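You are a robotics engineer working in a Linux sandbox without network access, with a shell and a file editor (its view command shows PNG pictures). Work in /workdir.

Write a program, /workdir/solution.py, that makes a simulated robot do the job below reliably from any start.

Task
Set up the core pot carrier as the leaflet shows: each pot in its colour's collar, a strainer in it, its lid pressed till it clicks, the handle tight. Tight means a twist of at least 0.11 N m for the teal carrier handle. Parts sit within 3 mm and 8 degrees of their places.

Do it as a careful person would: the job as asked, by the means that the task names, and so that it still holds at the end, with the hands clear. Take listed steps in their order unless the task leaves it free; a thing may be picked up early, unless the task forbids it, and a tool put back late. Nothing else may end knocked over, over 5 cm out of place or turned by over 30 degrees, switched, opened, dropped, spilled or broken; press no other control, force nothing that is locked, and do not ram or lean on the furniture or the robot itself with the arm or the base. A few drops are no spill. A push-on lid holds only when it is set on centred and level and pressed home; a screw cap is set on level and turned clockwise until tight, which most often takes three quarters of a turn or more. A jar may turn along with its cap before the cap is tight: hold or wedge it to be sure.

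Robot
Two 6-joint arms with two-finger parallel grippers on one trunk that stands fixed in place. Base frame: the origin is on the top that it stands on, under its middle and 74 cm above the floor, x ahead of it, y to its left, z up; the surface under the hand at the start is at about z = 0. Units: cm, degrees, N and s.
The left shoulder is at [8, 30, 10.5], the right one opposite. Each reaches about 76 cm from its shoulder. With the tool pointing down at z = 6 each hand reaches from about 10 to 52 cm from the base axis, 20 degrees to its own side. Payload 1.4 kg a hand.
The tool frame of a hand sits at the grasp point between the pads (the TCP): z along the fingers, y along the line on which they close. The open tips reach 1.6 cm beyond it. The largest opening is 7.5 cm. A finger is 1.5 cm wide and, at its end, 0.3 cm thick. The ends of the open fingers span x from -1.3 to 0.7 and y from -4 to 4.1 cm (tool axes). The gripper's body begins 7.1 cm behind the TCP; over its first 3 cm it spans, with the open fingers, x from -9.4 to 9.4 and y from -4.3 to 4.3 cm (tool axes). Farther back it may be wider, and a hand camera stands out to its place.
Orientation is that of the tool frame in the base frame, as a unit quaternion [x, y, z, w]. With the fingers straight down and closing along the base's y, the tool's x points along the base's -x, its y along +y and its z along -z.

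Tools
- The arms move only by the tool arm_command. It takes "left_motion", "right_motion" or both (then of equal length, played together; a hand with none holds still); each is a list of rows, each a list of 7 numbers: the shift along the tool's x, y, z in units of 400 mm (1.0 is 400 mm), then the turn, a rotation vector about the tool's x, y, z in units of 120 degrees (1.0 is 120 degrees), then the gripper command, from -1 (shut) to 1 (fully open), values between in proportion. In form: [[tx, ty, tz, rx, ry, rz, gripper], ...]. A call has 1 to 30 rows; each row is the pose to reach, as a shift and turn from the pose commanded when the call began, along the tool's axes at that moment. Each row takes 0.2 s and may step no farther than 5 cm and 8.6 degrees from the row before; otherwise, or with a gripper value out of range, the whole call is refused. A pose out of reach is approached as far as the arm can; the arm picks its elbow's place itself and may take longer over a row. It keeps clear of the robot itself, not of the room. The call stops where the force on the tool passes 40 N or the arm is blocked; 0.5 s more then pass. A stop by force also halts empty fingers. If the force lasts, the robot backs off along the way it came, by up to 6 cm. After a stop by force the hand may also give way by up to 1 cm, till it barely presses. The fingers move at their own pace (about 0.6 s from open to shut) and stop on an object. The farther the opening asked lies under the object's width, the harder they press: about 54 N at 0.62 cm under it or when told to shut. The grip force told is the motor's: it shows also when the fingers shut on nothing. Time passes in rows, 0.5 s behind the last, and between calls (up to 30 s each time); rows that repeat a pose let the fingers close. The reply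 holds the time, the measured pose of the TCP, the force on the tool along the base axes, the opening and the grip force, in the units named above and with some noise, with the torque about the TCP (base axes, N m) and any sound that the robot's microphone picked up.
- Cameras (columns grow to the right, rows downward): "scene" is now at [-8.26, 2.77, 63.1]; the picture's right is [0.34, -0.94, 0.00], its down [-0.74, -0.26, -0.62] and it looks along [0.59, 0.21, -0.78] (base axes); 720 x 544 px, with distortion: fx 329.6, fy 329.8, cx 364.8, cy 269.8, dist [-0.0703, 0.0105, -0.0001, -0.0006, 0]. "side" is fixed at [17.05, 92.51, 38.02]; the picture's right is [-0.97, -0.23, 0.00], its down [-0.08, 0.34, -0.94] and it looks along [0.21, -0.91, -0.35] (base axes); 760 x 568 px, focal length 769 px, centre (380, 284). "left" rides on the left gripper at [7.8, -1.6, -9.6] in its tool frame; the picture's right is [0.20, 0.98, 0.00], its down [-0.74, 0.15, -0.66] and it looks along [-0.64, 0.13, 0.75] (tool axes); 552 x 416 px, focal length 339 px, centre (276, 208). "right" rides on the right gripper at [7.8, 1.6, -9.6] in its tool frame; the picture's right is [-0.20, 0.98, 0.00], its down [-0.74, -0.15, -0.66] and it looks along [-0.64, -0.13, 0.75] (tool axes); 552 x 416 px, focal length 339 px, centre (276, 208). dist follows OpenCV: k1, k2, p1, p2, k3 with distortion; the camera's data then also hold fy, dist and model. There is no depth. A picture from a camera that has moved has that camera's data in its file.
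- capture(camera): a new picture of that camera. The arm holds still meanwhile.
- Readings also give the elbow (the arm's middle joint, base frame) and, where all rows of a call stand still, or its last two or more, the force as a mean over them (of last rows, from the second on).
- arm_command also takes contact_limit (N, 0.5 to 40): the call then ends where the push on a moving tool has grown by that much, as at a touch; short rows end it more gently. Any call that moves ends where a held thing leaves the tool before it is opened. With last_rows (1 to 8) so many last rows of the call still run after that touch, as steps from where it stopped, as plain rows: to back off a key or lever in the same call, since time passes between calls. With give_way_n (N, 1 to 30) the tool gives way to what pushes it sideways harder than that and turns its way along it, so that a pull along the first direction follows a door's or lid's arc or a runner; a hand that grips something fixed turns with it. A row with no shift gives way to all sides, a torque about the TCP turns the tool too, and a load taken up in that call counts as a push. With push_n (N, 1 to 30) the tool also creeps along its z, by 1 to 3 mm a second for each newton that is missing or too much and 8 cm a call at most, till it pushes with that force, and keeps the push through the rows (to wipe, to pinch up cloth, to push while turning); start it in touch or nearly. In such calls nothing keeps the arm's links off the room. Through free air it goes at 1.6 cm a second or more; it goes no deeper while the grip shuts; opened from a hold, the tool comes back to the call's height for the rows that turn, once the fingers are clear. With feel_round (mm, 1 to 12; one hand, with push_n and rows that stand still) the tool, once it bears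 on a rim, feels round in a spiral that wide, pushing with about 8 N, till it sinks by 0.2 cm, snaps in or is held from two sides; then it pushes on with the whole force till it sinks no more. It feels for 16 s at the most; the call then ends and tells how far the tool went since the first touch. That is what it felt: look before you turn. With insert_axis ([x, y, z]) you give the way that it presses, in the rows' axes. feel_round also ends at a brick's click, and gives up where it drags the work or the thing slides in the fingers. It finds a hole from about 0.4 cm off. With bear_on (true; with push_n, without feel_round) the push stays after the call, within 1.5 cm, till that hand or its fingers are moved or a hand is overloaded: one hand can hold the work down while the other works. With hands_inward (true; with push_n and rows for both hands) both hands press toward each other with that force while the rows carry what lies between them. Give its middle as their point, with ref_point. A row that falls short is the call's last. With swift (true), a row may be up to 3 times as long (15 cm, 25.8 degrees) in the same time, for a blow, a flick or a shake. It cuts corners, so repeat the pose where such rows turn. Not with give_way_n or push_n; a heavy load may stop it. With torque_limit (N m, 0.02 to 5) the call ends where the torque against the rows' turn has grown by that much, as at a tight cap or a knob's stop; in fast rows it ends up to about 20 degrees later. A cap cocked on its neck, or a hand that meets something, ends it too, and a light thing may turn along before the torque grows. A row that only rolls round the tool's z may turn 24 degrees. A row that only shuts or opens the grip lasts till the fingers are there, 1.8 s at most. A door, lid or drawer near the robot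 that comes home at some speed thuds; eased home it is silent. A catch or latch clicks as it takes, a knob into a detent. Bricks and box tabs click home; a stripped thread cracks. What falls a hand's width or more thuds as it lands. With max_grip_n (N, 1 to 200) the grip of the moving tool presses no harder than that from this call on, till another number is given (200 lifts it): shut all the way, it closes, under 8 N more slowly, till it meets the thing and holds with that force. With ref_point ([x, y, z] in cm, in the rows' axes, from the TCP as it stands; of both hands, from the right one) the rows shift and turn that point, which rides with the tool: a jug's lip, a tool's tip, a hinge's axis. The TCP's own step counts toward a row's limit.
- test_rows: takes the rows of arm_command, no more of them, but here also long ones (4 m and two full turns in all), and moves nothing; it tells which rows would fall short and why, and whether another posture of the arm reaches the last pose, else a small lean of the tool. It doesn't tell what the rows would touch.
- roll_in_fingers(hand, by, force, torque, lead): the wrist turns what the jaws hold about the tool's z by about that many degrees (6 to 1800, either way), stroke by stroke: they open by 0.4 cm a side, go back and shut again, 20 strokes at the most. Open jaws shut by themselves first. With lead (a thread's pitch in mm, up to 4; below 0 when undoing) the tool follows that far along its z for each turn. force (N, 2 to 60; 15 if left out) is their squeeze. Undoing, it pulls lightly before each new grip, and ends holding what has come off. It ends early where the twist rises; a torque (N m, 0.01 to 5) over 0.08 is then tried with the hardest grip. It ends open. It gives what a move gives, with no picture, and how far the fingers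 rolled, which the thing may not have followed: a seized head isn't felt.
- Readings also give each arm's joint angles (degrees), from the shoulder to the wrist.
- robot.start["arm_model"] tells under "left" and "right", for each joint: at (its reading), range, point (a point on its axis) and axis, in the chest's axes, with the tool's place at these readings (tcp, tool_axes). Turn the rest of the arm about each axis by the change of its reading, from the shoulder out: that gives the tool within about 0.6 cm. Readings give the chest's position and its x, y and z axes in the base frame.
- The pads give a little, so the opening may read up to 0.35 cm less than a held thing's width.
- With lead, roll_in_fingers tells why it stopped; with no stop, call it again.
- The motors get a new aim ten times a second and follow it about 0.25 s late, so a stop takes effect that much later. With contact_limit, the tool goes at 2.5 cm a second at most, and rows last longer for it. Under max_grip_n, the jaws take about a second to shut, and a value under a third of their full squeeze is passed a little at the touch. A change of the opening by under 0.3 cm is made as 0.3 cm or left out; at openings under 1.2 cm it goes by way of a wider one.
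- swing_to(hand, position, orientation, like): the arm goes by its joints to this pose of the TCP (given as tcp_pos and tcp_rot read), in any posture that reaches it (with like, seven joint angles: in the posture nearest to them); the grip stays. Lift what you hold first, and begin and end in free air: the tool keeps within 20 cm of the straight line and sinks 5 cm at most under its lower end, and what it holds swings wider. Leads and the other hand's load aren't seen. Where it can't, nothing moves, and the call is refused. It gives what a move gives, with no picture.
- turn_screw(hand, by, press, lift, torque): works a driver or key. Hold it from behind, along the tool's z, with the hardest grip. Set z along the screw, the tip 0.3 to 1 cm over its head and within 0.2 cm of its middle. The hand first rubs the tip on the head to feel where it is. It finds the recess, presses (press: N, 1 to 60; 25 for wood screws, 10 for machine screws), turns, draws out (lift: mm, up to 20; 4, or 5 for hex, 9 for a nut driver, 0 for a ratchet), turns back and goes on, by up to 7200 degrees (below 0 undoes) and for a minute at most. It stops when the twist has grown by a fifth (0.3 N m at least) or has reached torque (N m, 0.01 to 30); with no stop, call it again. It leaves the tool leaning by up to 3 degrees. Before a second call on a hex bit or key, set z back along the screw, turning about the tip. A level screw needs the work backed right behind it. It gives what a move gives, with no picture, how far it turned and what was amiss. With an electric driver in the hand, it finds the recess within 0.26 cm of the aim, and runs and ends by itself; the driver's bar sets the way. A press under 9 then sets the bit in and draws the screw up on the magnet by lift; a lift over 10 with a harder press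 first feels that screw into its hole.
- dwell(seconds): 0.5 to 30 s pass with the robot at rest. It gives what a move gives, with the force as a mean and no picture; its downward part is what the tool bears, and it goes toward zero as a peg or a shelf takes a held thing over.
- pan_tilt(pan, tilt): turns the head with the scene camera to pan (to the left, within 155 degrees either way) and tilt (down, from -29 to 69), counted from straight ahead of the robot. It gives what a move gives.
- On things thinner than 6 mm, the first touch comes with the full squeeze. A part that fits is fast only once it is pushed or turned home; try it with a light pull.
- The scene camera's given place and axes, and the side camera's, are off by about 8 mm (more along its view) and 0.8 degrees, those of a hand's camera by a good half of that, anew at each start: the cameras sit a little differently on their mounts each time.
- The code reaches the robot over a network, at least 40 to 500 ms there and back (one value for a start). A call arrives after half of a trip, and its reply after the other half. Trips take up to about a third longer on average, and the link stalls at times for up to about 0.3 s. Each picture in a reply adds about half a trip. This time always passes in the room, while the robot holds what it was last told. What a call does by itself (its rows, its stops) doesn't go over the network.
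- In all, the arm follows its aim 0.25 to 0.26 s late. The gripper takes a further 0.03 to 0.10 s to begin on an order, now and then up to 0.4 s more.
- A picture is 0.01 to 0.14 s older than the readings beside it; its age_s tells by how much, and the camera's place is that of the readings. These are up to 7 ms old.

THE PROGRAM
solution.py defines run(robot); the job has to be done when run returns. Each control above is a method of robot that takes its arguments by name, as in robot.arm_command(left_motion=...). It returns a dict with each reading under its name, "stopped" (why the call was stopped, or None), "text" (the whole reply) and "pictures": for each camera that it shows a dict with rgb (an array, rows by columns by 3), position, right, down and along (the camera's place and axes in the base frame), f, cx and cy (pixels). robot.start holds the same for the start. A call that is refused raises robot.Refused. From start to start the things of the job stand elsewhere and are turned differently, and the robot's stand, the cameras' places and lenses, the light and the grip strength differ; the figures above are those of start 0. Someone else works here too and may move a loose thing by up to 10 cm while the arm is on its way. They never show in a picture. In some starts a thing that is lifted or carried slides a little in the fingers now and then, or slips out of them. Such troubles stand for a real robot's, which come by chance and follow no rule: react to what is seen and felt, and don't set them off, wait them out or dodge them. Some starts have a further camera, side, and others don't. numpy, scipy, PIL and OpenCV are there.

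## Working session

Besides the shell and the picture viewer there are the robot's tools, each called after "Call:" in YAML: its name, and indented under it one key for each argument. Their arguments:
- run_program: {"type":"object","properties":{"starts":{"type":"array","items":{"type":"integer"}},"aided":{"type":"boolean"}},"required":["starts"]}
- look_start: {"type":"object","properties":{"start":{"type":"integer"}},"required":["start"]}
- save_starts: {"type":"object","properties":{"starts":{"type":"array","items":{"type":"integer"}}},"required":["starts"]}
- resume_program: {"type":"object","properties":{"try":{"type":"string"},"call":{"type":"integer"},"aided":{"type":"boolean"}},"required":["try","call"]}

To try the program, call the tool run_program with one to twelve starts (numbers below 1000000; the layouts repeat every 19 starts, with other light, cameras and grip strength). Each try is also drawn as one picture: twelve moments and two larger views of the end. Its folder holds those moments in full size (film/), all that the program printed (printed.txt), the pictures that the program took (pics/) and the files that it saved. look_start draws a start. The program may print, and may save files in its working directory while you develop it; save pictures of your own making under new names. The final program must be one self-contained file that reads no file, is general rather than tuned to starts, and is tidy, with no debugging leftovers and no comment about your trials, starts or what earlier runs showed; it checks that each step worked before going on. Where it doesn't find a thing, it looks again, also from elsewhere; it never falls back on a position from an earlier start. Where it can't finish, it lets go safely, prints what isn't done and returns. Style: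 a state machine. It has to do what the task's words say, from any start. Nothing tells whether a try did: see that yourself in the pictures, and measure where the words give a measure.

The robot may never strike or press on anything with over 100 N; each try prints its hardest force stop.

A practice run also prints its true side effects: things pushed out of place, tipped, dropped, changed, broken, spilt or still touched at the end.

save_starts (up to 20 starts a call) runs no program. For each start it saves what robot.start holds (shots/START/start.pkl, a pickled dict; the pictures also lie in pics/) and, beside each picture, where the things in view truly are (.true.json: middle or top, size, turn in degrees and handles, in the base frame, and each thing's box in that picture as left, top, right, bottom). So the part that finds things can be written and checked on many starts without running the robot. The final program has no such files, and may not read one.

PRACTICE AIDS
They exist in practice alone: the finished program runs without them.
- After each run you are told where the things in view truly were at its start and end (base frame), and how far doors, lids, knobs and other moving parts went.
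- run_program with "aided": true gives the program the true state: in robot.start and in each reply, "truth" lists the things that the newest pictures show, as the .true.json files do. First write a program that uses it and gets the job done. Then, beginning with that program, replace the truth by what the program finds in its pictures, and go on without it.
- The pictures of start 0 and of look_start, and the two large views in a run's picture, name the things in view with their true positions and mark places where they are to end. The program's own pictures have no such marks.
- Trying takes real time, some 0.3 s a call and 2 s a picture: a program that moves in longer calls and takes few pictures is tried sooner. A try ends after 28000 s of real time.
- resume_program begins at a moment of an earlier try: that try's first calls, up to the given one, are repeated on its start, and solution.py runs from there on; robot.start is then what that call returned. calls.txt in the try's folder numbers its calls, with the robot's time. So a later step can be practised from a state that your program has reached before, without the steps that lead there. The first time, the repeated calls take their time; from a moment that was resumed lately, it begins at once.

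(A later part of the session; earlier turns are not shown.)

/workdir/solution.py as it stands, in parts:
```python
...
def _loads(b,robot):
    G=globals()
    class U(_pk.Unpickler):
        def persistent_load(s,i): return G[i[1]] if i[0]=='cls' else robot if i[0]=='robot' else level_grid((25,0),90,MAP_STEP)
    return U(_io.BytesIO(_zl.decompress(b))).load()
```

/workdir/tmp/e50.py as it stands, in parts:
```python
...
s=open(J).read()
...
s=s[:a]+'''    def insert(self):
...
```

View /workdir/runs/020_start4/film.png

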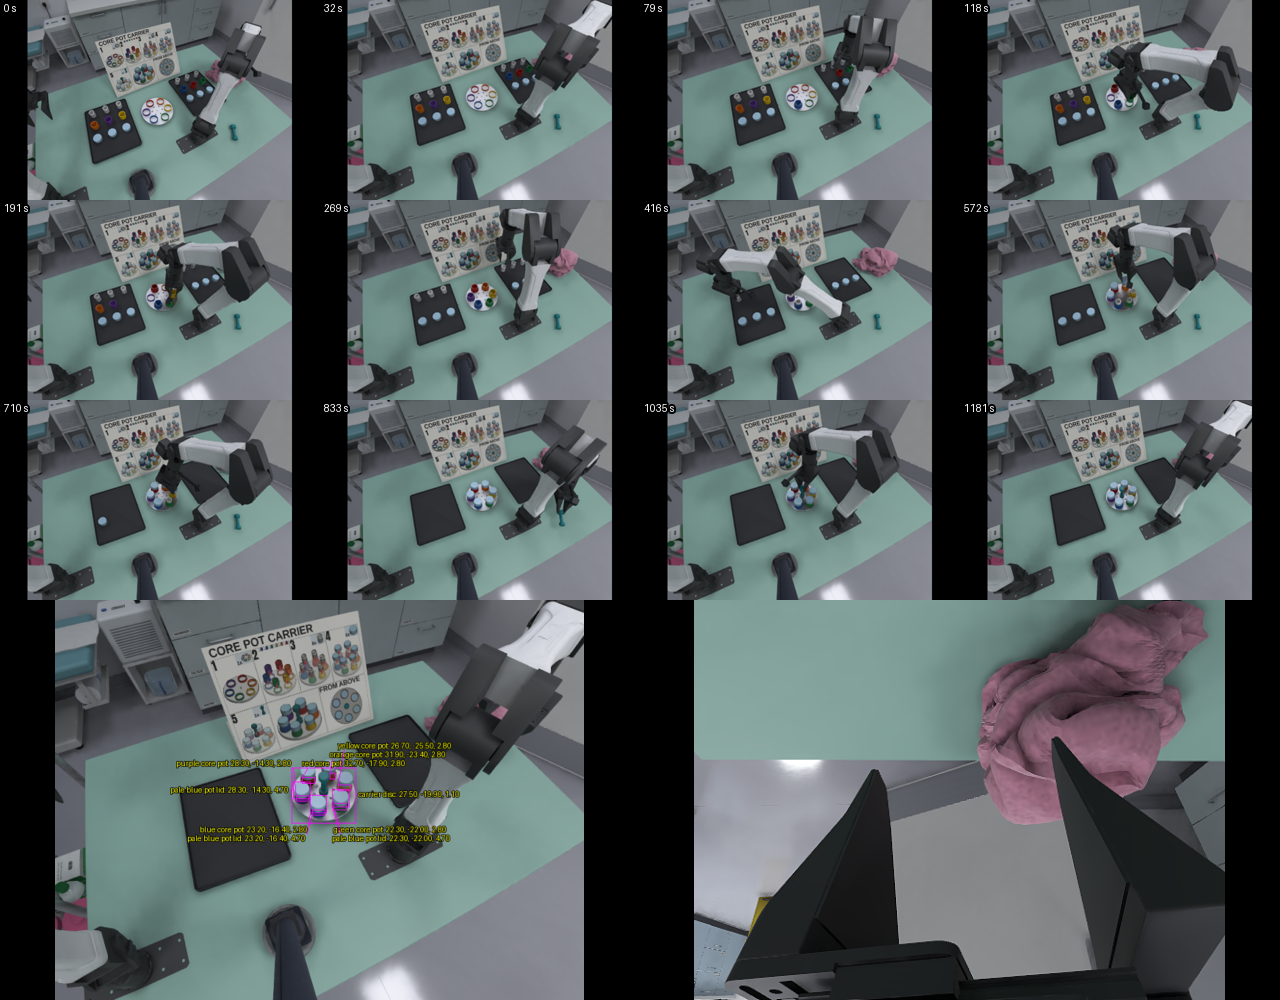

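```bash
cd /workdir && python dev/ins.py lid 020_start1 020_start4 020_start6 020_start7 | sed 's/tilt/t/g; s/(n[0-9]*)//g; s/020_//; s/,,/,/g' | cut -c1-420
```

```text
start1 t406 z5.01 t0.1 m[-0.03,-0.03] -> F6 z4.53 t1.6 m[0.36,0.26] F-2 F4 z4.53 t0.9 m[-0.07,-0.,] F-0 F4 z4.52 t0.9 m[-0.,-0.05] F-1 F3 z4.51 t1.2 m[0.22,0.04] F-0 F4 z4.53 t1.0 m[-0.16,-0.12] F-1 F4 z4.50 t0.9 m[0.15,0.,] F-0 F4 z4.49 t0.5 m[-0.14,-0.,] F-1 F-0 CAR
start1 t437 z4.79 t0.1 m[0.02,-0.05] -> F5 z4.51 t0.1 m[0.02,-0.14] REL ok z4.31 t15.7
start1 t464 z4.71 t0.1 m[-0.1,-0.13] -> F1 z4.49 t0.3 m[-0.06,-0.01] F-0 F4 z4.47 t0.2 m[0.03,-0.08] F-1 F4 z4.48 t0.4 m[0.06,-0.06] F-1 F4 z4.46 t0.3 m[0.05,-0.05] F-0 F5 z4.46 t0.6 m[0.06,0.1,] F-1 F4 z4.49 t1.2 m[0.25,0.13] F-1 F4 z4.45 t0.7 m[-0.02,-0.02] F-1 F-3 CAR
start1 t496 z4.86 t0.2 m[0.08,0.05] -> F3 z4.44 t0.4 m[0.09,0.04] REL ok z4.39 t21.8
start1 t521 z4.64 t0.2 m[0.,0.07] -> F5 z4.55 t0.4 m[0.17,0.02] F-1 F2 z4.23 t0.4 m[0.04,0.04] REL ok z3.95 t0.5
start1 t557 z4.87 t0.4 m[0.06,-0.01] -> F4 z4.57 t0.1 m[0.12,0.02] F-1 F3 z4.20 t0.0 m[0.06,0.05] REL ok z3.88 t0.4
start1 t593 z4.87 t0.0 m[0.07,0.01] -> F-0 z4.14 t0.4 m[0.12,-0.,] REL ok z3.89 t0.4
start1 t628 z4.76 t0.3 m[-0.04,-0.04] -> F6 z4.54 t0.6 m[0.27,0.02] F-2 F6 z4.57 t0.6 m[0.02,0.03] F-1 F5 z4.57 t0.7 m[0.05,0.05] F-1 F5 z4.57 t1.1 m[0.16,0.13] F-0 F4 z4.55 t0.9 m[-0.26,-0.01] F0 F5 z4.57 t0.7 m[0.04,0.04] F-1 F5 z4.59 t0.7 m[0.,0.02] F-1 F-2 CAR
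start1 t658 z4.81 t0.1 m[0.,-0.05] -> F3 z4.50 t0.5 m[0.01,0.09] REL ok z3.85 t0.2
start1 t687 z4.93 t0.1 m[0.01,-0.,] -> F1 z3.96 t0.1 m[-0.04,-0.03] REL ok z3.85 t0.5
start1 t720 z4.80 t0.2 m[0.1,-0.1] -> F6 z4.55 t0.6 m[0.13,0.09] F-1 F6 z4.57 t0.7 m[0.09,0.1,] F-1 F4 z4.54 t0.5 m[0.,-0.17] F-1 F7 z4.54 t0.5 m[0.11,-0.01] F-1 F4 z4.56 t1.0 m[-0.04,0.08] F-1 F5 z4.55 t0.8 m[0.04,-0.03] F-1 F6 z4.54 t0.9 m[0.08,0.12] F-0 F-1 CAR
start1 t750 z4.87 t0.0 m[-0.02,-0.01] -> F5 z4.53 t0.3 m[0.07,0.04] F-1 F2 z4.23 t0.3 m[0.04,-0.02] REL ok z3.92 t0.3
start4 t456 z4.76 t0.1 m[0.05,0.04] -> F4 z4.51 t0.2 m[0.11,0.05] F-0 F0 z4.19 t0.4 m[-0.08,-0.03] REL ok z4.02 t0.7
start4 t501 z4.87 t0.1 m[-0.02,0.01] -> F1 z4.17 t0.3 m[0.02,-0.04] REL ok z3.75 t0.1
start4 t541 z4.78 t0.1 m[-0.11,-0.04] -> F4 z4.50 t0.5 m[0.09,0.07] F-1 F6 z4.49 t0.7 m[-0.,-0.01] F-2 F4 z4.50 t0.7 m[0.01,-0.02] F-1 F2 z4.48 t0.6 m[-0.01,0.02] F-1 F5 z4.50 t0.8 m[0.06,-0.01] F-0 F5 z4.48 t0.5 m[0.05,-0.02] F-1 F6 z4.50 t0.7 m[0.,0.06] F-0 F-1 CAR
start4 t576 z4.91 t0.1 m[-0.03,-0.04] -> F6 z4.48 t0.5 m[0.2,-0.03] REL ok z3.87 t0.4
start4 t621 z4.89 t0.1 m[0.13,0.03] -> F5 z4.60 t0.3 m[0.13,0.01] F-1 F7 z4.60 t1.7 m[0.12,0.03] F-1 F2 z4.24 t1.0 m[-0.03,-0.01] REL ok z3.88 t0.3
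start4 t674 z4.85 t0.2 m[0.02,-0.05] -> F6 z4.57 t0.3 m[0.17,-0.01] F-0 F5 z4.54 t1.4 m[0.5,0.08] F-1 F5 z4.58 t1.3 m[0.1,-0.01] F-0 F3 z4.65 t1.3 m[0.04,0.06] F-2 F6 z4.64 t0.9 m[-0.2,0.06] F-1 F7 z4.65 t0.4 m[-0.1,-0.02] F-1 F8 z4.64 t0.6 m[0.06,0.01] F-1 F-2 CAR
start4 t714 z4.83 t0.4 m[-0.07,0.07] -> F6 z4.53 t1.2 m[0.25,0.12] F-1 F9 z4.57 t0.7 m[-0.31,-0.01] F-2 F4 z4.53 t1.2 m[0.31,0.1,] F-1 F7 z4.51 t0.8 m[-0.03,-0.12] F-1 F6 z4.56 t0.6 m[-0.27,-0.06] F-1 F1 z4.17 t0.2 m[0.11,-0.08] REL ok z3.95 t0.4
start4 t782 z5.08 t0.6 m[-0.08,-0.07] -> F6 z4.37 t7.5 m[-0.07,0.17] F-2 F5 z4.48 t0.6 m[-0.05,-0.18] F-1 F2 z4.13 t0.2 m[-0.,-0.16] REL ok z3.80 t0.2
start6 t398 z5.07 t0.2 m[-0.05,-0.,] -> F3 z4.54 t0.5 m[0.01,0.02] F-1 F1 z4.53 t0.6 m[0.13,0.02] F-0 F0 z4.02 t0.2 m[-0.,0.05] REL ok z3.77 t0.3
start6 t442 z4.65 t0.2 m[0.02,0.06] -> F-0 z3.96 t0.3 m[-0.,-0.01] REL ok z3.85 t0.2
start6 t485 z4.88 t0.2 m[0.06,-0.07] -> F4 z4.54 t0.6 m[0.14,0.05] F-2 F0 z4.22 t0.2 m[0.02,0.09] REL ok z3.89 t0.2
start6 t530 z4.89 t0.2 m[0.06,-0.01] -> F5 z4.52 t0.2 m[0.,-0.11] F-1 F4 z4.52 t1.3 m[0.36,-0.32] F-0 F6 z4.56 t0.5 m[-0.19,0.2,] F-2 F5 z4.51 t0.8 m[0.1,-0.05] F-1 F3 z4.53 t1.1 m[-0.02,0.07] F-1 F4 z4.54 t0.4 m[-0.08,0.09] F0 F4 z4.53 t0.7 m[0.01,0.05] F-2 F-2 CAR
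start6 t560 z4.73 t0.3 m[0.01,0.,] -> F2 z4.18 t0.2 m[0.05,0.01] REL ok z3.95 t0.5
start6 t595 z4.86 t0.1 m[0.01,0.03] -> F1 z4.10 t0.2 m[0.11,0.09] REL ok z3.82 t0.5
start6 t633 z4.77 t0.2 m[-0.01,0.05] -> F6 z4.55 t0.9 m[0.29,-0.1,] F0 F6 z4.55 t0.6 m[0.07,-0.13] F-2 F6 z4.57 t0.9 m[0.16,-0.09] F-1 F4 z4.59 t0.5 m[-0.02,0.13] F-3 F4 z4.57 t0.8 m[-0.16,0.03] F-1 F1 z4.64 t1.4 m[0.42,-0.16] F-3 F0 z4.21 t0.7 m[-0.12,0.14] REL ok z3.88 t0.1
start7 t396 z4.74 t0.2 m[-0.07,0.09] -> F5 z4.49 t0.7 m[0.24,0.05] F-1 F4 z4.52 t0.7 m[-0.03,0.06] F-0 F5 z4.52 t0.5 m[-0.15,-0.,] F-1 F3 z4.54 t0.5 m[0.01,0.06] F-1 F6 z4.52 t0.4 m[-0.04,0.01] F0 F5 z4.52 t0.6 m[0.15,0.07] F-1 F5 z4.52 t0.6 m[-0.01,0.02] F-1 F-1 CAR
start7 t429 z4.98 t0.1 m[-0.02,-0.04] -> F2 z4.51 t0.3 m[0.02,-0.07] REL ok z4.28 t17.4
start7 t454 z4.96 t0.0 m[-0.06,-0.03] -> F3 z4.55 t0.9 m[0.23,-0.01] F-1 F2 z4.49 t1.4 m[0.19,0.01] F-1 F3 z4.55 t0.8 m[-0.23,0.03] F-1 F5 z4.52 t0.8 m[0.06,-0.01] F0 F5 z4.56 t0.5 m[-0.29,0.03] F-1 F5 z4.49 t0.2 m[0.08,-0.06] F-0 F2 z4.17 t0.4 m[0.03,0.03] REL ok z3.82 t0.6
start7 t515 z4.87 t0.1 m[0.04,-0.04] -> F1 z4.12 t0.1 m[0.07,0.01] REL ok z3.90 t0.2
start7 t553 z4.79 t0.2 m[0.02,0.07] -> F3 z4.51 t1.4 m[0.45,0.1,] F0 F5 z4.54 t0.4 m[-0.31,-0.04] F-1 F7 z4.51 t0.3 m[-0.05,0.02] F-0 F7 z4.50 t0.4 m[0.03,0.11] F-0 F4 z4.52 t0.9 m[0.05,0.1,] F0 F4 z4.51 t0.3 m[-0.05,-0.05] F1 F2 z4.55 t0.2 m[-0.26,-0.11] F-1 F-1 CAR
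start7 t586 z4.70 t0.1 m[0.,0.01] -> F3 z4.50 t0.3 m[0.15,-0.02] REL ok z3.90 t0.4
start7 t620 z4.83 t0.2 m[0.03,-0.,] -> F5 z4.54 t0.2 m[0.05,0.02] F-2 F1 z4.24 t0.1 m[-0.06,0.1,] REL ok z3.87 t0.3
start7 t661 z4.86 t0.0 m[-0.,-0.03] -> F6 z4.52 t0.3 m[0.14,-0.05] F-1 F5 z4.53 t0.4 m[0.07,0.02] F-1 F4 z4.54 t0.7 m[0.09,-0.06] F-2 F6 z4.52 t0.5 m[0.04,0.05] F-1 F5 z4.56 t0.5 m[-0.23,0.04] F-0 F5 z4.49 t0.5 m[0.15,-0.06] F-1 F6 z4.58 t0.0 m[-0.19,0.02] F-0 F2 CAR
start7 t697 z4.76 t0.3 m[-0.17,0.07] -> F5 z4.55 t0.6 m[0.09,0.08] F-0 F4 z4.51 t0.6 m[0.01,0.07] F-0 F4 z4.53 t0.7 m[0.1,0.02] F-0 F5 z4.52 t0.8 m[0.14,0.02] F-1 F6 z4.54 t0.5 m[-0.35,-0.1,] F-0 F1 z4.13 t0.3 m[0.04,0.02] REL ok z3.83 t0.3
start7 t750 z4.76 t0.1 m[-0.1,0.07] -> F1 z4.09 t0.1 m[0.02,0.07] REL ok z3.84 t0.0
```

```bash
cd /workdir && for k in pot strainer handle; do echo $k; python dev/ins.py $k 020_start1 020_start4 020_start6 020_start7 | sed 's/tilt/t/g; s/(n[0-9]*)//g; s/020_//; s/,,/,/g' | cut -c1-330; done
```

```text
pot
start1 t60 z2.46 t0.0 m[-0.05,-0.04] -> F0 z1.43 t0.0 m[0.03,0.03] REL ok z1.29 t0.2
start1 t80 z2.68 t0.2 m[-0.04,-0.05] -> F1 z1.38 t0.1 m[0.02,-0.01] REL ok z1.20 t0.3
start1 t104 z2.52 t0.2 m[-0.05,-0.07] -> F0 z1.34 t0.2 m[0.07,0.06] REL ok z1.28 t0.3
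start1 t130 z2.44 t0.1 m[-0.08,-0.01] -> F1 z1.35 t0.3 m[0.06,0.04] REL ok z1.30 t0.3
start1 t153 z2.49 t0.2 m[-0.07,-0.01] -> F4 z1.90 t0.4 m[0.15,0.15] F-2 F1 z1.48 t0.5 m[0.09,0.08] REL ok z1.30 t0.2
start1 t210 z2.55 t0.1 m[-0.06,-0.07] -> F1 z1.33 t0.2 m[-0.,-0.01] REL ok z1.27 t0.3
start4 t68 z2.49 t0.2 m[-0.04,0.02] -> F1 z1.38 t0.5 m[0.01,0.07] REL ok z1.25 t0.4
start4 t97 z2.43 t0.1 m[-0.05,-0.03] -> F0 z1.36 t0.2 m[0.08,0.05] REL ok z1.11 t2.9
start4 t122 z2.66 t0.1 m[-0.06,0.02] -> F3 z1.27 t0.2 m[0.02,0.01] F-1 CAR
start4 t140 z2.55 t0.2 m[0.,0.04] -> F0 z1.30 t0.4 m[0.04,0.02] F-1 CAR
start4 t158 z2.40 t0.4 m[0.01,-0.06] -> F0 z1.25 t0.6 m[0.03,-0.07] REL ok z1.14 t1.4
start4 t189 z2.48 t0.2 m[0.2,0.,] -> F2 z1.34 t0.3 m[-0.06,-0.04] REL ok z1.29 t0.5
start4 t216 z2.52 t0.1 m[0.01,-0.03] -> F1 z1.32 t0.1 m[-0.03,-0.04] F-2 CAR
start4 t233 z2.51 t0.1 m[0.05,-0.05] -> F0 z1.34 t0.2 m[0.04,0.06] REL ok z1.29 t0.6
start4 t260 z2.71 t0.4 m[-0.06,0.02] -> F2 z1.33 t0.0 m[0.02,0.05] REL ok z1.29 t0.6
start6 t61 z2.49 t0.3 m[0.07,0.04] -> F2 z1.30 t0.1 m[0.03,-0.01] REL ok z1.15 t1.5
start6 t81 z2.66 t0.1 m[0.04,0.03] -> F2 z1.28 t0.3 m[0.07,-0.12] REL ok z1.28 t0.9
start6 t104 z2.48 t0.1 m[0.06,0.02] -> F1 z1.49 t0.3 m[0.04,0.02] REL ok z1.25 t0.4
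start6 t125 z2.53 t0.1 m[0.02,-0.,] -> F0 z1.37 t0.3 m[0.04,-0.,] REL ok z1.26 t0.5
start6 t154 z2.30 t0.1 m[-0.,-0.05] -> F1 z1.26 t0.1 m[0.06,0.05] REL ok z1.26 t0.3
start6 t203 z2.40 t0.2 m[0.04,-0.03] -> F-0 z1.27 t0.5 m[0.09,-0.02] REL ok z1.24 t0.4
start7 t64 z2.59 t0.3 m[0.13,0.07] -> F0 z1.30 t0.1 m[-0.,0.04] REL ok z1.27 t0.4
start7 t90 z2.44 t0.0 m[-0.,-0.07] -> F0 z1.35 t0.2 m[-0.02,-0.02] F-1 CAR
start7 t101 z2.61 t0.2 m[-0.04,0.02] -> F1 z1.42 t0.3 m[-0.07,0.,] REL ok z1.21 t0.5
start7 t125 z2.60 t0.2 m[-0.04,-0.05] -> F2 z1.37 t0.3 m[-0.02,0.07] REL ok z1.29 t0.4
start7 t149 z2.52 t0.1 m[-0.04,0.,] -> F1 z1.31 t0.2 m[-0.02,0.02] REL ok z1.26 t0.3
start7 t174 z2.55 t0.2 m[-0.06,0.02] -> F0 z1.27 t0.2 m[-0.02,0.11] REL ok z1.33 t0.3
start7 t198 z2.57 t0.3 m[-0.06,-0.03] -> F1 z1.30 t0.2 m[0.05,-0.07] REL ok z1.29 t0.6
strainer
start1 t231 z4.55 t0.1 m[-0.01,-0.01] -> F1 z2.27 t0.1 m[-0.03,-0.03] REL ok z1.80 t0.9
start1 t256 z4.51 t0.1 m[-0.11,-0.03] -> F1 z2.26 t0.3 m[-0.01,-0.02] REL ok z1.73 t0.3
start1 t278 z4.59 t0.1 m[-0.,-0.01] -> F1 z2.19 t0.1 m[0.04,-0.14] REL ok z1.64 t1.1
start1 t304 z4.67 t0.7 m[0.05,-0.,] -> F1 z2.31 t0.2 m[-0.05,0.02] REL ok z1.69 t1.5
start1 t354 z4.50 t0.2 m[-0.05,-0.05] -> F2 z2.30 t0.0 m[0.01,-0.04] REL ok z1.54 t0.7
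start1 t380 z4.64 t0.1 m[-0.05,0.02] -> F0 z2.64 t0.3 m[0.01,-0.1,] REL ok z1.77 t0.4
start4 t286 z4.59 t0.1 m[0.01,0.01] -> F1 z2.19 t0.2 m[-0.02,-0.02] REL ok z1.67 t0.3
start4 t311 z4.63 t0.4 m[-0.01,-0.,] -> F1 z2.38 t0.2 m[-0.02,0.01] REL ok z1.63 t0.7
start4 t342 z4.67 t0.5 m[0.06,0.02] -> F0 z2.26 t0.2 m[0.02,-0.02] REL ok z1.83 t0.3
start4 t372 z4.51 t0.2 m[-0.14,-0.1,] -> F2 z2.37 t0.3 m[-0.05,-0.07] REL ok z1.64 t0.5
start4 t399 z4.69 t0.1 m[-0.02,-0.05] -> F3 z2.47 t0.3 m[0.07,-0.09] REL ok z1.73 t0.2
start4 t429 z4.38 t0.3 m[0.,-0.02] -> F1 z2.27 t0.5 m[0.17,-0.,] REL ok z1.75 t0.7
start6 t226 z4.47 t0.3 m[0.06,0.12] -> F1 z2.15 t0.2 m[0.01,-0.09] REL ok z1.76 t0.2
start6 t247 z4.63 t0.1 m[-0.05,0.02] -> F4 z2.60 t0.3 m[-0.05,0.05] REL ok z1.73 t0.8
start6 t268 z4.65 t0.1 m[-0.,-0.04] -> F2 z2.37 t0.2 m[0.07,0.15] REL ok z1.69 t0.8
start6 t297 z4.59 t0.1 m[-0.01,0.06] -> F-0 z2.40 t0.2 m[-0.02,0.05] REL ok z1.54 t0.8
start6 t345 z4.65 t0.1 m[-0.02,0.,] -> F2 z2.33 t0.3 m[0.06,0.04] REL ok z1.72 t0.2
start6 t373 z4.78 t0.1 m[0.02,0.1,] -> F2 z2.39 t0.0 m[0.04,0.14] REL ok z1.62 t1.7
start7 t224 z4.57 t0.1 m[-0.04,-0.02] -> F0 z2.31 t0.2 m[-0.08,0.05] REL ok z1.71 t0.4
start7 t253 z4.69 t0.2 m[0.01,-0.01] -> F1 z2.29 t0.1 m[0.03,-0.03] REL ok z1.66 t0.6
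start7 t279 z4.57 t0.1 m[-0.05,-0.02] -> F0 z2.24 t0.1 m[0.11,0.02] REL ok z1.78 t0.0
start7 t305 z4.62 t0.1 m[-0.07,0.07] -> F0 z2.29 t0.2 m[-0.01,0.09] REL ok z1.75 t0.3
start7 t332 z4.66 t0.3 m[0.01,-0.,] -> F2 z2.52 t0.1 m[0.02,0.14] REL ok z1.75 t1.0
start7 t364 z4.56 t0.1 m[0.03,-0.01] -> F2 z2.47 t0.7 m[0.12,-0.21] REL ok z1.79 t0.1
handle
start1 t820 z2.47 t0.2 m[0.12,-0.14] -> F9 z2.00 t0.2 m[0.02,-0.22] F-1 F4 z1.86 t0.2 m[-0.01,0.03] ENG
start4 t884 z2.42 t0.1 m[-0.07,-0.14] -> F7 z1.92 t0.2 m[-0.33,-0.32] F-2 F4 z1.80 t0.3 m[-0.02,0.07] ENG
start6 t717 z2.35 t0.1 m[0.07,0.01] -> F3 z1.80 t0.3 m[0.01,0.04] ENG
start7 t824 z2.40 t0.3 m[0.,0.01] -> F5 z1.83 t0.3 m[0.01,0.04] ENG
```

```bash
cd /workdir && cat dev/replay.py; ls dev; ls -t dev | head -12; grep -n "^INSERT t406" -B12 runs/020_start1/notes.txt | cut -c1-160
```

```text
# replays a recorded run through the present code; hooks: fn(job, view, picno)
from lib import *
import lib, glob, os
class End(BaseException): pass
def load(run):
    L=pickle.load(open(f'/workdir/runs/{run}/log.pkl','rb'))
    files=[f for f in sorted(glob.glob(f'/workdir/runs/{run}/pics/*.png'),key=lambda f:int(os.path.basename(f).split('_')[0])) if not os.path.basename(f).startswith('000')]
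    k=0
    for c,kw,r in L[1:]:
        if isinstance(r,dict):
            for cam,p in r['pictures'].items(): p['file']=files[k]; assert cam in files[k],(cam,files[k]); k+=1; p['no']=k
    return L
def rgb(p): return cv2.imread(p['file'])[...,::-1].copy()
class Robot:
    class Refused(Exception): pass
    def __init__(s,run,stop=10**9): s.L=load(run); s.start=s.L[0][2]; s.k=0; s.stop=stop
    def __getattr__(s,name):
        def f(**kw):
            s.k+=1
            if s.k>=len(s.L) or s.k>s.stop: raise End('log end')
            c,k0,r=s.L[s.k]
            if c!=name or k0.get('camera')!=kw.get('camera') or (('left_motion' in k0)!=('left_motion' in kw)): raise End('diverged at %d: %s vs %s'%(s.k,c,name))
            if isinstance(r,str): raise s.Refused(r)
            r=dict(r); r['pictures']={c:dict(p,rgb=rgb(p)) for c,p in r['pictures'].items()}; s.last=r
            return r
        return f
def replay(run,stop=10**9,own=True,patch=None):
    """own: use the run's own solution.py; gives the namespace, with SNAP[picno]=(view, poses)"""
    ns={'NOTES':'/workdir/tmp/replay.txt'}
    src=open(f'/workdir/runs/{run}/solution.py').read() if own else '\n'.join(open(f).read() for f in sorted(glob.glob('/workdir/src/[a-y]_*.py')))+open('/workdir/dev/z_debug.py').read()
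    exec(compile(src,'sol','exec'),ns)
    if patch: patch(ns)
    rb=Robot(run,stop); ns['RB']=rb; ns['run'](rb); return ns
def snapshots(run):
    """state of the belief just before the call after each picture"""
    out=[]
    def patch(ns):
        old=ns['Link'].call; look=ns['Bench'].look; cur={}
        def lk(self,camera,*a,**k):
            v=look(self,camera,*a,**k); cur.update(b=self,cam=camera,p=ns['RB'].L[ns['RB'].k][2]['pictures'][camera.name],truth=ns['RB'].last.get('truth')); return v
        def call(self,control,**kw):
            if cur:
                b=cur['b']; P=lambda q:(q.R,q.p); arm=cur['cam'].parent
                out.append(dict(pic=cur['p'],truth=cur['truth'],cam=P(cur['cam'].pose()),name=cur['cam'].name,gains=cur['cam'].balance.gains,arms=[(a.true,a.opening,a.angles) for a in b.arms],
                  things=[(t.kind,t.colour,t.berth,'held' if t.parent in b.arms else 'seated' if t.parent else 'loose',P(t.pose())) for t in b.parts+[b.disc] if t.known])); cur.clear()
            return old(self,control,**kw)
        ns['Link'].call=call; ns['Bench'].look=lk
    replay(run,patch=patch); pickle.dump(out,open(f'/workdir/runs/{run}/snap.pkl','wb')); return out
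if __name__=='__main__':
    import sys
    print(len(snapshots(sys.argv[1]))); print(open('/workdir/tmp/replay.txt').read()[-300:])
base.py
brief.sh
data.py
drops.sh
exp_head.py
fake.py
geo1.py
h1.py
ins.py
lib.py
mkstate.py
p1.py
p2.py
p3.py
p4.py
p5.py
p6.py
replay.py
sh.py
slides.py
t1.py
t10.py
t11.py
t12.py
t13.py
t14.py
t15.py
t16.py
t17.py
t18.py
t19.py
t2.py
t20.py
t21.py
t22.py
t23.py
t24.py
t25.py
t26.py
t27.py
t28.py
t29.py
t3.py
t30.py
t31.py
t32.py
t33.py
t4.py
t5.py
t6.py
t7.py
t8.py
t9.py
z_debug.py
t33.py
t32.py
t31.py
t30.py
drops.sh
h1.py
t29.py
t28.py
t27.py
p6.py
t26.py
t25.py
686-      ok  lid sup 0.97/47 chi 1 step [ 0.16  0.07 -0.1 ] [ 0.1 -0.4 -0. ] at [ 36.03 -17.47   7.3 ] tilt 0.3 loc [-0.18  0.    2.12] miss [-0.02 -0.08]
687-ALIGN t403 lid
688-  #306 t404.6 arm r n3 [ 35.49 -17.76   7.86] F [1.8 0.6 0.8] Tz -0.03 w 3.74 g 12.0   
689-  #307 pic 123 right
690-      ok  disc sup 0.94/123 chi 0 step [-0.02 -0.01  0.01] [ 0.  0. -0.] at [ 30.49 -17.36   0.  ] tilt 0.0
691-      BAD red pot sup 0.38/59 chi 1 step [ 0.02  0.02 -0.03] [-0.3 -0.2  0. ] at [ 36.04 -17.39   1.24] tilt 0.5 loc [ 5.55 -0.03  1.24]
692-      ok  lid sup 0.96/47 chi 0 step [ 0.13  0.05 -0.13] [-0.  -0.2 -0. ] at [ 35.95 -17.41   5.81] tilt 0.2 loc [-0.19  0.    2.12] miss [-0.09 -0.02]
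693-  #308 t406.2 arm r n3 [ 35.53 -17.71   7.07] F [-0.1 -0.4  0.5] Tz 0.05 w 3.74 g 11.8   
694-  #309 pic 124 right
695-      ok  disc sup 0.94/125 chi 1 step [ 0.   -0.03  0.02] [-0.  -0.  -0.1] at [ 30.49 -17.37   0.  ] tilt 0.0
696-      BAD red pot sup 0.48/46 chi 3 step [ 0.02  0.03 -0.03] [ 0.5 -1.2 -0.1] at [ 36.04 -17.39   1.24] tilt 0.5 loc [ 5.55 -0.03  1.24]
697-      ok  lid sup 1.00/46 chi 0 step [ 0.12  0.05 -0.12] [-0.1 -0.1  0. ] at [ 36.01 -17.43   5.01] tilt 0.1 loc [-0.19  0.    2.13] miss [-0.03 -0.03]
698:INSERT t406 lid
```

```bash
cd /workdir && cat dev/mkstate.py; echo ----; cat dev/p6.py; echo ----; cat dev/exp_head.py | head -30; head -3 runs/020_start1/calls.txt | cut -c1-150; sed -n 308,312p runs/020_start1/calls.txt | cut -c1-150; sed -n 698,740p runs/020_start1/notes.txt | grep -v "BAD\|pic" | cut -c1-170
```

```text
# python mkstate.py RUN CALL -> runs/RUN/ck_CALL.bin : the job as it stands just before the call after CALL
import sys; sys.path.insert(0,'/workdir/dev')
from replay import *
run,stop=sys.argv[1],int(sys.argv[2])
def patch(ns):
    s=open('/workdir/dev/z_debug.py').read(); exec(s[s.index('# ---- checkpoints'):],ns)
ns=replay(run,stop,patch=patch)
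open(f'/workdir/runs/{run}/ck_{stop}.bin','wb').write(ns['_dumps'](ns['_S']['job'])); print(open('/workdir/tmp/replay.txt').read()[-300:])
----
STEPS[:]=[('handle',CENTRE)]
_insert=Job.insert
TR=[(0,0)]+[(r,a) for r in (0.1,0.17,0.25,0.35,0.55) for a in (0,90,180,270)]+[(0,0)]
def _ins_(self):
    part,arm,b=self.part,self.move.arm,self.bench
    if not TR: return self.put_away
    r,a=TR.pop(0); d=r*heading(a)
    arm.glide(self.over_seat(2.45).shifted(d),0.4); self.watch(); m0=part.pose().p-self.seat_of('handle',CENTRE,0); d0=self.disc.pose().p.copy()
    g=self.over_seat(1.55).shifted(d); arm.glide(g,0.4); z=part.pose().p[2]; F=arm.force.copy(); self.jostle(3)
    self.watch(); m=part.pose().p-self.seat_of('handle',CENTRE,0)
    say('TRIAL',r,a,'before',m0,'z %.2f'%z,'after',m,'step',_S['step'][:3],'F',F,'disc moved',(self.disc.pose().p-d0)[:2],'tilt %.1f'%part.tilt,'pic',_S['pic'])
    arm.glide(self.over_seat(3.2).shifted(d),0.6); self.jostle(3); self.watch(); self.move.tries=0
    return self.align
Job.insert=_ins_
_sd=Job.set_down
def _sd2(self):
    r=_sd(self); return r if TR else None
Job.set_down=_sd2
----
import numpy as np, pickle, time
from scipy.spatial.transform import Rotation as Rot, Slerp
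LOG=[]
OUT=open('notes.txt','w')
def say(*a): print(*a,file=OUT,flush=True)
def down(yaw,lean=0):
    return Rot.from_euler('z',yaw,degrees=True)*Rot.from_euler('y',180-lean,degrees=True)
class Arm:
    def __init__(s, robot, side):
        s.r=robot; s.side=side; s.rd=robot.start; s.base=np.array([6,30 if side=='left' else -30,0.])
        s.p=np.array(robot.start[side+'_tcp_pos'],float); s.R=Rot.from_quat(robot.start[side+'_tcp_rot']); s.g=1.0
    def az(s,p): return np.degrees(np.arctan2(p[1]-s.base[1],p[0]-s.base[0]))
    def pol(s,az,r,z): return s.base+[r*np.cos(np.radians(az)),r*np.sin(np.radians(az)),z]
    def go(s,p,R=None,g=None,step=4.0,hold=1,arc=False,**kw):
        R=s.R if R is None else R; g=s.g if g is None else g; p=np.array(p,float)
        rv=(s.R.inv()*R).as_rotvec()
        a0,a1=s.az(s.p),s.az(p); r0,r1=np.linalg.norm((s.p-s.base)[:2]),np.linalg.norm((p-s.base)[:2])
        dist=np.linalg.norm(p-s.p) if not arc else np.linalg.norm([max(r0,r1)*np.radians(a1-a0),r1-r0,p[2]-s.p[2]])
        n=int(max(1,np.ceil(dist/step),np.ceil(np.degrees(np.linalg.norm(rv))/8)))
        rows=[]
        for k in list(range(1,n+1))+[n]*hold:
            u=k/n; q=s.pol(a0+u*(a1-a0),r0+u*(r1-r0),s.p[2]+u*(p[2]-s.p[2])) if arc else s.p+u*(p-s.p)
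            rows.append(list(s.R.inv().apply(q-s.p)/40)+list(np.degrees(rv)*u/120)+[g])
        t=time.time()
        rd=s.r.arm_command(**{s.side+'_motion':rows},**kw)
        s.p=p; s.R=R; s.g=g; s.rd=rd
        say(s.side,'go',np.round(p,2),'err',np.round(rd[s.side+'_tcp_pos']-p,2),np.round(np.degrees((Rot.from_quat(rd[s.side+'_tcp_rot'])*R.inv()).as_rotvec()),1),rd[s.side+'_ft_force'],rd['stopped'],rd['time_s'],round(time.time()-t,2))
        LOG.append(('go',s.side,s.p.copy(),s.R.as_quat(),rd))
        return rd
    def cap(s,cam=None,tag=''):
1 1.8 s arm_command
2 3.3 s arm_command
3 4.1 s arm_command
308 406.2 s arm_command
309 406.3 s capture
310 407.9 s arm_command
311 408.1 s capture
312 409.6 s arm_command
INSERT t406 lid
  #310 t407.9 arm r n4 [ 35.89 -17.5    6.58] F [0.5 1.1 5.6] Tz -0.04 w 3.74 g 11.8   
      ok  disc sup 0.94/124 chi 2 step [-0.02 -0.07 -0.  ] [-0.   0.  -0.2] at [ 30.48 -17.41   0.  ] tilt 0.0
      ok  lid sup 1.00/46 chi 1 step [ 0.13  0.05 -0.1 ] [ 0.4 -1.  -0. ] at [ 36.39 -17.19   4.53] tilt 1.6 loc [-0.21  0.    2.13] miss [0.36 0.26]
  #312 t409.6 arm r n3 [ 35.19 -17.95   6.76] F [-1.  -0.9 -1.8] Tz -0.04 w 3.74 g 11.9   
  #313 t410.9 arm r n3 [ 35.46 -17.75   6.6 ] F [0.6 0.1 4.4] Tz 0.0 w 3.74 g 11.3   
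      ok  disc sup 0.92/127 chi 0 step [-0.   -0.01 -0.01] [-0.   0.  -0.1] at [ 30.48 -17.41   0.  ] tilt 0.0
      ok  lid sup 0.98/46 chi 1 step [ 0.12  0.05 -0.11] [ 0.3 -0.6 -0. ] at [ 35.96 -17.46   4.53] tilt 0.9 loc [-0.22  0.    2.14] miss [-0.07 -0.  ]
  #315 t412.5 arm r n3 [ 35.27 -17.95   6.84] F [-1.9 -1.  -0.3] Tz -0.01 w 3.74 g 11.1   
  #316 t413.7 arm r n3 [ 35.57 -17.84   6.61] F [0.9 0.5 4.5] Tz -0.01 w 3.74 g 11.6   
      ok  disc sup 0.91/128 chi 2 step [ 0.03 -0.06 -0.  ] [-0. -0. -0.] at [ 30.5  -17.45   0.  ] tilt 0.0
      ok  lid sup 0.96/46 chi 0 step [ 0.11  0.04 -0.1 ] [ 0.1 -0.3 -0. ] at [ 36.05 -17.55   4.52] tilt 0.9 loc [-0.23 -0.    2.14] miss [-0.   -0.05]
  #318 t415.3 arm r n3 [ 35.31 -17.84   6.9 ] F [-1.1 -1.3 -1.1] Tz 0.0 w 3.74 g 11.4   
  #319 t416.6 arm r n3 [ 35.73 -17.74   6.59] F [1.1 1.1 2.9] Tz 0.03 w 3.74 g 12.0   
      ok  disc sup 0.92/122 chi 0 step [-0.02  0.02  0.  ] [-0.  0.  0.] at [ 30.48 -17.44   0.  ] tilt 0.0
      ok  lid sup 0.98/46 chi 0 step [ 0.11  0.04 -0.1 ] [ 0.1 -0.2 -0. ] at [ 36.26 -17.45   4.51] tilt 1.2 loc [-0.23 -0.    2.15] miss [0.22 0.04]
  #321 t418.1 arm r n3 [ 35.16 -17.94   6.95] F [ 0.9  0.5 -0.5] Tz 0.03 w 3.74 g 11.6   
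  #322 t419.4 arm r n3 [ 35.35 -17.81   6.6 ] F [1.9 0.8 3.8] Tz 0.04 w 3.74 g 11.7   
      ok  disc sup 0.90/127 chi 1 step [-0.03  0.05  0.  ] [0.  0.  0.1] at [ 30.46 -17.41   0.  ] tilt 0.0
      ok  lid sup 0.98/46 chi 0 step [ 0.1   0.04 -0.1 ] [ 0.  -0.1 -0. ] at [ 35.86 -17.57   4.53] tilt 1.0 loc [-0.24 -0.    2.16] miss [-0.16 -0.12]
  #324 t420.9 arm r n3 [ 35.28 -17.86   6.83] F [-1.2 -1.  -1. ] Tz 0.03 w 3.74 g 11.8   
  #325 t422.2 arm r n3 [ 35.72 -17.82   6.6 ] F [1.8 1.  3.5] Tz -0.02 w 3.74 g 11.6   
      ok  disc sup 0.93/126 chi 1 step [ 0.04 -0.05  0.01] [-0.  -0.  -0.1] at [ 30.48 -17.43   0.  ] tilt 0.0
      ok  red pot sup 0.80/19 chi 1 step [ 0.01 -0.01 -0.01] [-0.1  0.5 -0. ] at [ 36.03 -17.48   1.24] tilt 0.6 loc [ 5.55 -0.03  1.24]
      ok  lid sup 1.00/46 chi 0 step [ 0.1   0.04 -0.09] [ 0.  -0.1 -0. ] at [ 36.18 -17.48   4.5 ] tilt 0.9 loc [-0.24 -0.    2.16] miss [0.15 0.  ]
  #327 t423.8 arm r n3 [ 35.22 -17.88   6.8 ] F [ 0.6 -0.4 -0.5] Tz 0.04 w 3.74 g 11.4   
  #328 t425.1 arm r n3 [ 35.32 -17.61   6.6 ] F [ 0.1 -0.1  4. ] Tz 0.0 w 3.74 g 11.6   
      ok  disc sup 0.91/127 chi 4 step [-0.07  0.14 -0.02] [0.  0.  0.2] at [ 30.45 -17.37   0.  ] tilt 0.0
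      ok  lid sup 0.98/46 chi 0 step [ 0.09  0.04 -0.09] [ 0. -0. -0.] at [ 35.86 -17.41   4.49] tilt 0.5 loc [-0.25 -0.    2.17] miss [-0.14 -0.  ]
  #330 t426.6 arm r n3 [ 35.29 -17.83   7.06] F [-1.8 -0.3 -1.1] Tz 0.02 w 3.74 g 11.3   
```

```bash
cd /workdir && cat > dev/t34.py <<'E'
import re,sys,numpy as np
num=lambda s:np.array([float(x) for x in s.split()])
for run in sys.argv[1:]:
    T=re.split(r'\n(?=[A-Z]{4,})',open(f'/workdir/runs/{run}/notes.txt').read()); pecks=0
    for i,t in enumerate(T):
        if t.startswith('GRASP'): pecks=0; first=None
        m=re.findall(r'ok   ?lid sup ([\d.]+)/(\d+) chi \d+ step \[(.*?)\].*?at \[(.*?)\] tilt ([\d.]+) loc \[(.*?)\] miss \[(.*?)\]',t)
        if t.startswith('CARRY') and m and first is None: first=m[0]
        if t.startswith('INSERT') and 'lid' in t.split('\n')[0]:
            pecks+=len(m)
            if T[i+1].startswith('RELEASE'):
                st=num(first[2]); u=st[:2]/np.linalg.norm(st[:2])*-np.sign(st[2]); miss=num(m[-1][6])
                print(run[4:],t.split()[1],'pecks %2d'%pecks,'z %.2f'%num(m[-1][3])[2],'depth first %.2f last %.2f'%(np.linalg.norm(st)*-np.sign(st[2]),np.linalg.norm(num(m[-1][2]))*-np.sign(num(m[-1][2])[2])),'miss along %.2f across %.2f'%(miss@u,miss@[-u[1],u[0]]),'loc',first[5],'->',m[-1][5])
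E
python dev/t34.py 020_start1 020_start4 020_start6 020_start7 019_start3 019_start5
```

```text
start1 t437 pecks  8 z 4.51 depth first 0.20 last 0.09 miss along -0.04 across -0.14 loc -0.18  0.    2.12 -> -0.26 -0.    2.25
start1 t496 pecks  8 z 4.44 depth first 0.47 last 0.02 miss along 0.05 across -0.09 loc -0.53 -0.01  2.13 -> -0.65 -0.04  2.24
start1 t521 pecks  2 z 4.23 depth first 0.20 last 0.15 miss along 0.01 across 0.06 loc -0.22 -0.    2.07 -> -0.26 -0.01  2.1 
start1 t557 pecks  2 z 4.20 depth first 0.17 last 0.13 miss along 0.01 across 0.08 loc -0.18 -0.01  2.18 -> -0.2  -0.01  2.2 
start1 t593 pecks  1 z 4.14 depth first 0.13 last 0.11 miss along 0.10 across 0.06 loc -0.11 -0.    2.17 -> -0.13 -0.    2.19
start1 t658 pecks  8 z 4.50 depth first 0.22 last 0.09 miss along 0.03 across 0.08 loc -0.25  0.    1.98 -> -0.34 -0.    2.08
start1 t687 pecks  1 z 3.96 depth first 0.24 last 0.20 miss along -0.03 across -0.04 loc -0.13  0.01  1.89 -> -0.15  0.01  1.91
start1 t750 pecks  9 z 4.23 depth first 0.16 last 0.07 miss along -0.01 across -0.04 loc -0.12 -0.    1.99 -> -0.19 -0.01  2.06
start4 t456 pecks  2 z 4.19 depth first 0.18 last 0.09 miss along -0.06 across -0.06 loc -0.05 -0.    2.23 -> -0.06 -0.01  2.25
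start4 t501 pecks  1 z 4.17 depth first 0.16 last 0.12 miss along 0.04 across -0.02 loc -0.09 -0.01  2.12 -> -0.1  -0.01  2.12
start4 t576 pecks  8 z 4.48 depth first 0.10 last 0.09 miss along 0.10 across -0.17 loc 0.01 0.   2.06 ->  0.   -0.01  2.08
start4 t621 pecks  3 z 4.24 depth first 0.26 last 0.17 miss along -0.02 across -0.02 loc -0.2   0.    2.02 -> -0.29  0.    2.06
start4 t714 pecks 13 z 4.17 depth first 0.29 last 0.02 miss along 0.13 across -0.02 loc -0.24 -0.    1.94 -> -0.37 -0.01  2.07
start4 t782 pecks  3 z 4.13 depth first 0.18 last 0.11 miss along -0.15 across 0.05 loc -0.31 -0.01  1.99 -> -0.62 -0.04  2.12
start6 t398 pecks  3 z 4.02 depth first 0.20 last 0.12 miss along -0.01 across 0.05 loc -0.13  0.    2.11 -> -0.16  0.    2.14
start6 t442 pecks  1 z 3.96 depth first 0.16 last 0.10 miss along -0.00 across -0.01 loc -0.18  0.    2.04 -> -0.2   0.01  2.04
start6 t485 pecks  2 z 4.22 depth first 0.20 last 0.12 miss along -0.06 across 0.07 loc -0.11 -0.01  2.11 -> -0.15 -0.    2.14
start6 t560 pecks  8 z 4.18 depth first 0.14 last -0.03 miss along 0.04 across 0.03 loc -0.07  0.    1.99 -> -0.13 -0.    2.04
start6 t595 pecks  1 z 4.10 depth first 0.11 last 0.03 miss along 0.12 across 0.08 loc -0.11 -0.    2.02 -> -0.12 -0.    2.03
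start6 t633 pecks  7 z 4.21 depth first -0.00 last -0.04 miss along 0.00 across 0.00 loc 0.14 0.01 2.12 -> 0.17 0.01 2.06
start7 t429 pecks  8 z 4.51 depth first 0.25 last 0.09 miss along -0.06 across -0.04 loc -0.05  0.    2.14 -> -0.1  -0.01  2.21
start7 t454 pecks  7 z 4.17 depth first 0.26 last 0.12 miss along 0.01 across 0.04 loc -0.07  0.    2.27 -> -0.16  0.    2.33
start7 t515 pecks  1 z 4.12 depth first 0.13 last 0.12 miss along 0.03 across 0.06 loc -0.12 -0.01  2.01 -> -0.13 -0.02  2.01
start7 t586 pecks  8 z 4.50 depth first 0.15 last 0.12 miss along 0.12 across -0.09 loc -0.19  0.    2.17 -> -0.22 -0.01  2.2 
start7 t620 pecks  2 z 4.24 depth first 0.20 last 0.16 miss along -0.05 across 0.11 loc -0.15 -0.    2.08 -> -0.17 -0.    2.1 
start7 t697 pecks 13 z 4.13 depth first 0.16 last 0.09 miss along 0.02 across 0.04 loc -0.04  0.    2.05 -> -0.11 -0.    2.11
start7 t750 pecks  1 z 4.09 depth first 0.08 last 0.10 miss along 0.07 across -0.00 loc -0.01 -0.01  2.18 -> -0.01 -0.02  2.2 
start3 t624 pecks  1 z 4.21 depth first 0.16 last 0.10 miss along 0.08 across -0.14 loc -0.2   0.01  1.95 -> -0.22  0.01  1.98
start3 t670 pecks  1 z 4.24 depth first 0.22 last 0.16 miss along -0.00 across -0.17 loc -0.14  0.01  2.01 -> -0.18  0.01  2.07
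start3 t731 pecks  1 z 4.51 depth first 0.11 last 0.03 miss along 0.18 across -0.01 loc -0.13 -0.    2.25 -> -0.15 -0.    2.27
start3 t754 pecks  1 z 4.49 depth first -0.08 last 0.03 miss along -0.11 across 0.07 loc -0.08 -0.01  2.02 -> -0.09 -0.01  2.04
start3 t792 pecks  1 z 4.54 depth first 0.17 last 0.11 miss along 0.08 across -0.06 loc -0.12  0.01  1.98 -> -0.16  0.01  2.01
start3 t819 pecks  1 z 3.95 depth first 0.16 last 0.09 miss along 0.06 across 0.00 loc 0.12 0.   1.98 -> 0.09 0.01 2.  
start3 t853 pecks  1 z 4.45 depth first 0.09 last 0.12 miss along 0.17 across -0.13 loc -0.25  0.    1.98 -> -0.29  0.    2.04
start3 t930 pecks  1 z 4.18 depth first -0.00 last 0.10 miss along 0.00 across 0.00 loc -0.17  0.01  2.08 -> -0.18  0.01  2.1 
start5 t633 pecks  1 z 4.51 depth first 0.16 last 0.16 miss along 0.19 across -0.07 loc -0.02  0.    2.17 -> -0.03 -0.    2.21
start5 t804 pecks  1 z 4.61 depth first 0.21 last 0.16 miss along 0.03 across 0.04 loc -0.47  0.    2.05 -> -0.47  0.    2.06
start5 t837 pecks  1 z 4.58 depth first 0.34 last 0.24 miss along 0.05 across 0.05 loc -0.16  0.01  2.17 -> -0.18  0.    2.21
start5 t876 pecks  1 z 4.26 depth first 0.22 last 0.19 miss along -0.02 across 0.10 loc -0.07  0.    2.08 -> -0.08 -0.01  2.1 
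```

```bash
cd /workdir && grep -l "_loads\|ck_" dev/* tmp/*.py tmp/*.sh 2>/dev/null; grep -l "_loads(" runs/*/solution.py | while read f; do n=$(grep -c "_loads(" $f); [ $n -gt 1 ] && echo $f; done; ls runs/*/ck_* 2>/dev/null
```

```text
dev/data.py
dev/mkstate.py
dev/p1.py
dev/p4.py
dev/t27.py
dev/t28.py
dev/t29.py
dev/z_debug.py
runs/009_start1/solution.py
runs/012_start9/solution.py
runs/013_start9/solution.py
runs/014_start9/solution.py
runs/008_start1/ck_414.bin
runs/009_start1/ck_end.bin
runs/011_start9/ck_133.bin
```

```bash
cd /workdir && cat dev/p4.py | cut -c1-220 | head -30; tail -12 runs/014_start9/solution.py | cut -c1-200; ls tmp/*.py | head -40
```

```text
def _swing(job,start,a0,a1,push,spin=4,**opt):
    arm=job.move.arm; pivot=job.disc.pose().p
    R=about(2,np.linspace(a0,a1,13))
    arm.follow(arm.chain.inverse(R@start.R,pivot+R@(start.p-pivot)-push*UP),spin=spin,**opt)
def run(robot):
    try:
        self=job=_loads(open('/workdir/runs/011_start9/ck_133.bin','rb').read(),robot); _S['job']=job
        b=job.bench; arm=job.move.arm; part=job.part; stops=0
        arm.note(robot.start) if 'right_tcp_pos' in robot.start else None
        arm.command=arm.read; arm.command_known=False; part.local=upright((0,0,1.3))
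        v=b.look(arm.camera); b.find_disc(v); b.confirm(v,part)
        for k in range(3):
            start=Pose(self.move.leave.part.R,part.pose().p)@grip_on(part,0,0,False)
            arm.glide(start,0.5); arm.jaws(0,max_grip_n=(36,50,200)[k])
            try:
                if MODE=='over':
                    for a in np.arange(0,120,15): _swing(self,start,-a,-a-15,(1.4,2.2,3.0)[k],rest=2); say('      at',float(wrap(bearing(arm.hand.R[:,1])-bearing(start.R[:,1]))))
                else: arm.glide(start.shifted(-0.9*UP),0.5,rest=0); _swing(self,start,0,-120,0.9,spin=4.7,rest=0,torque_limit=MODE)
            except Stopped as e: say('   STOP',e); stops+=1; self.link.call('dwell',seconds=0.6)
            a=float(wrap(bearing(arm.hand.R[:,1])-bearing(start.R[:,1]))); say('   turned',a)
            _swing(self,start,a,a,0.0,rest=2)
            arm.jaws(4.0)
            _swing(self,start,a,0,0.0,spin=8,rest=1)
            v=b.look(arm.camera); self.jostle(8); b.find_disc(v); b.belief.loosen(part.slot,spread((0.02,0.02,0.2),0.5)); b.confirm(v,part)
            say('   disc yaw',bearing(self.disc.pose().R[:,0]),'handle',part.local.p,part.tilt)
            if stops>=3: break
        arm.rise(4); self.inspect(self.disc.middle(),[arm],distance=22,lean=30)
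    except BaseException:
        say(_tb.format_exc()); print(_tb.format_exc()[-300:])
    finally: _pk.dump(_LOG,open('log.pkl','wb'))
            a=float(wrap(bearing(arm.hand.R[:,1])-bearing(start.R[:,1]))); say('   turned',a)
            _swing(self,start,a,a,0.0,rest=2)
            arm.jaws(4.0)
            _swing(self,start,a,0,0.0,spin=8,rest=1)
            v=b.look(arm.camera); self.jostle(8); b.find_disc(v); b.belief.loosen(part.slot,spread((0.02,0.02,0.2),0.5)); b.confirm(v,part)
            say('   disc yaw',bearing(self.disc.pose().R[:,0]),'handle',part.local.p,part.tilt)
            if stops>=3: break
        arm.rise(4); self.inspect(self.disc.middle(),[arm],distance=22,lean=30)
    except BaseException:
        say(_tb.format_exc()); print(_tb.format_exc()[-300:])
    finally: _pk.dump(_LOG,open('log.pkl','wb'))
MODE='over'
tmp/e40.py
tmp/e41.py
tmp/e42.py
tmp/e50.py
tmp/ed1.py
tmp/ed2.py
tmp/g_old.py
```

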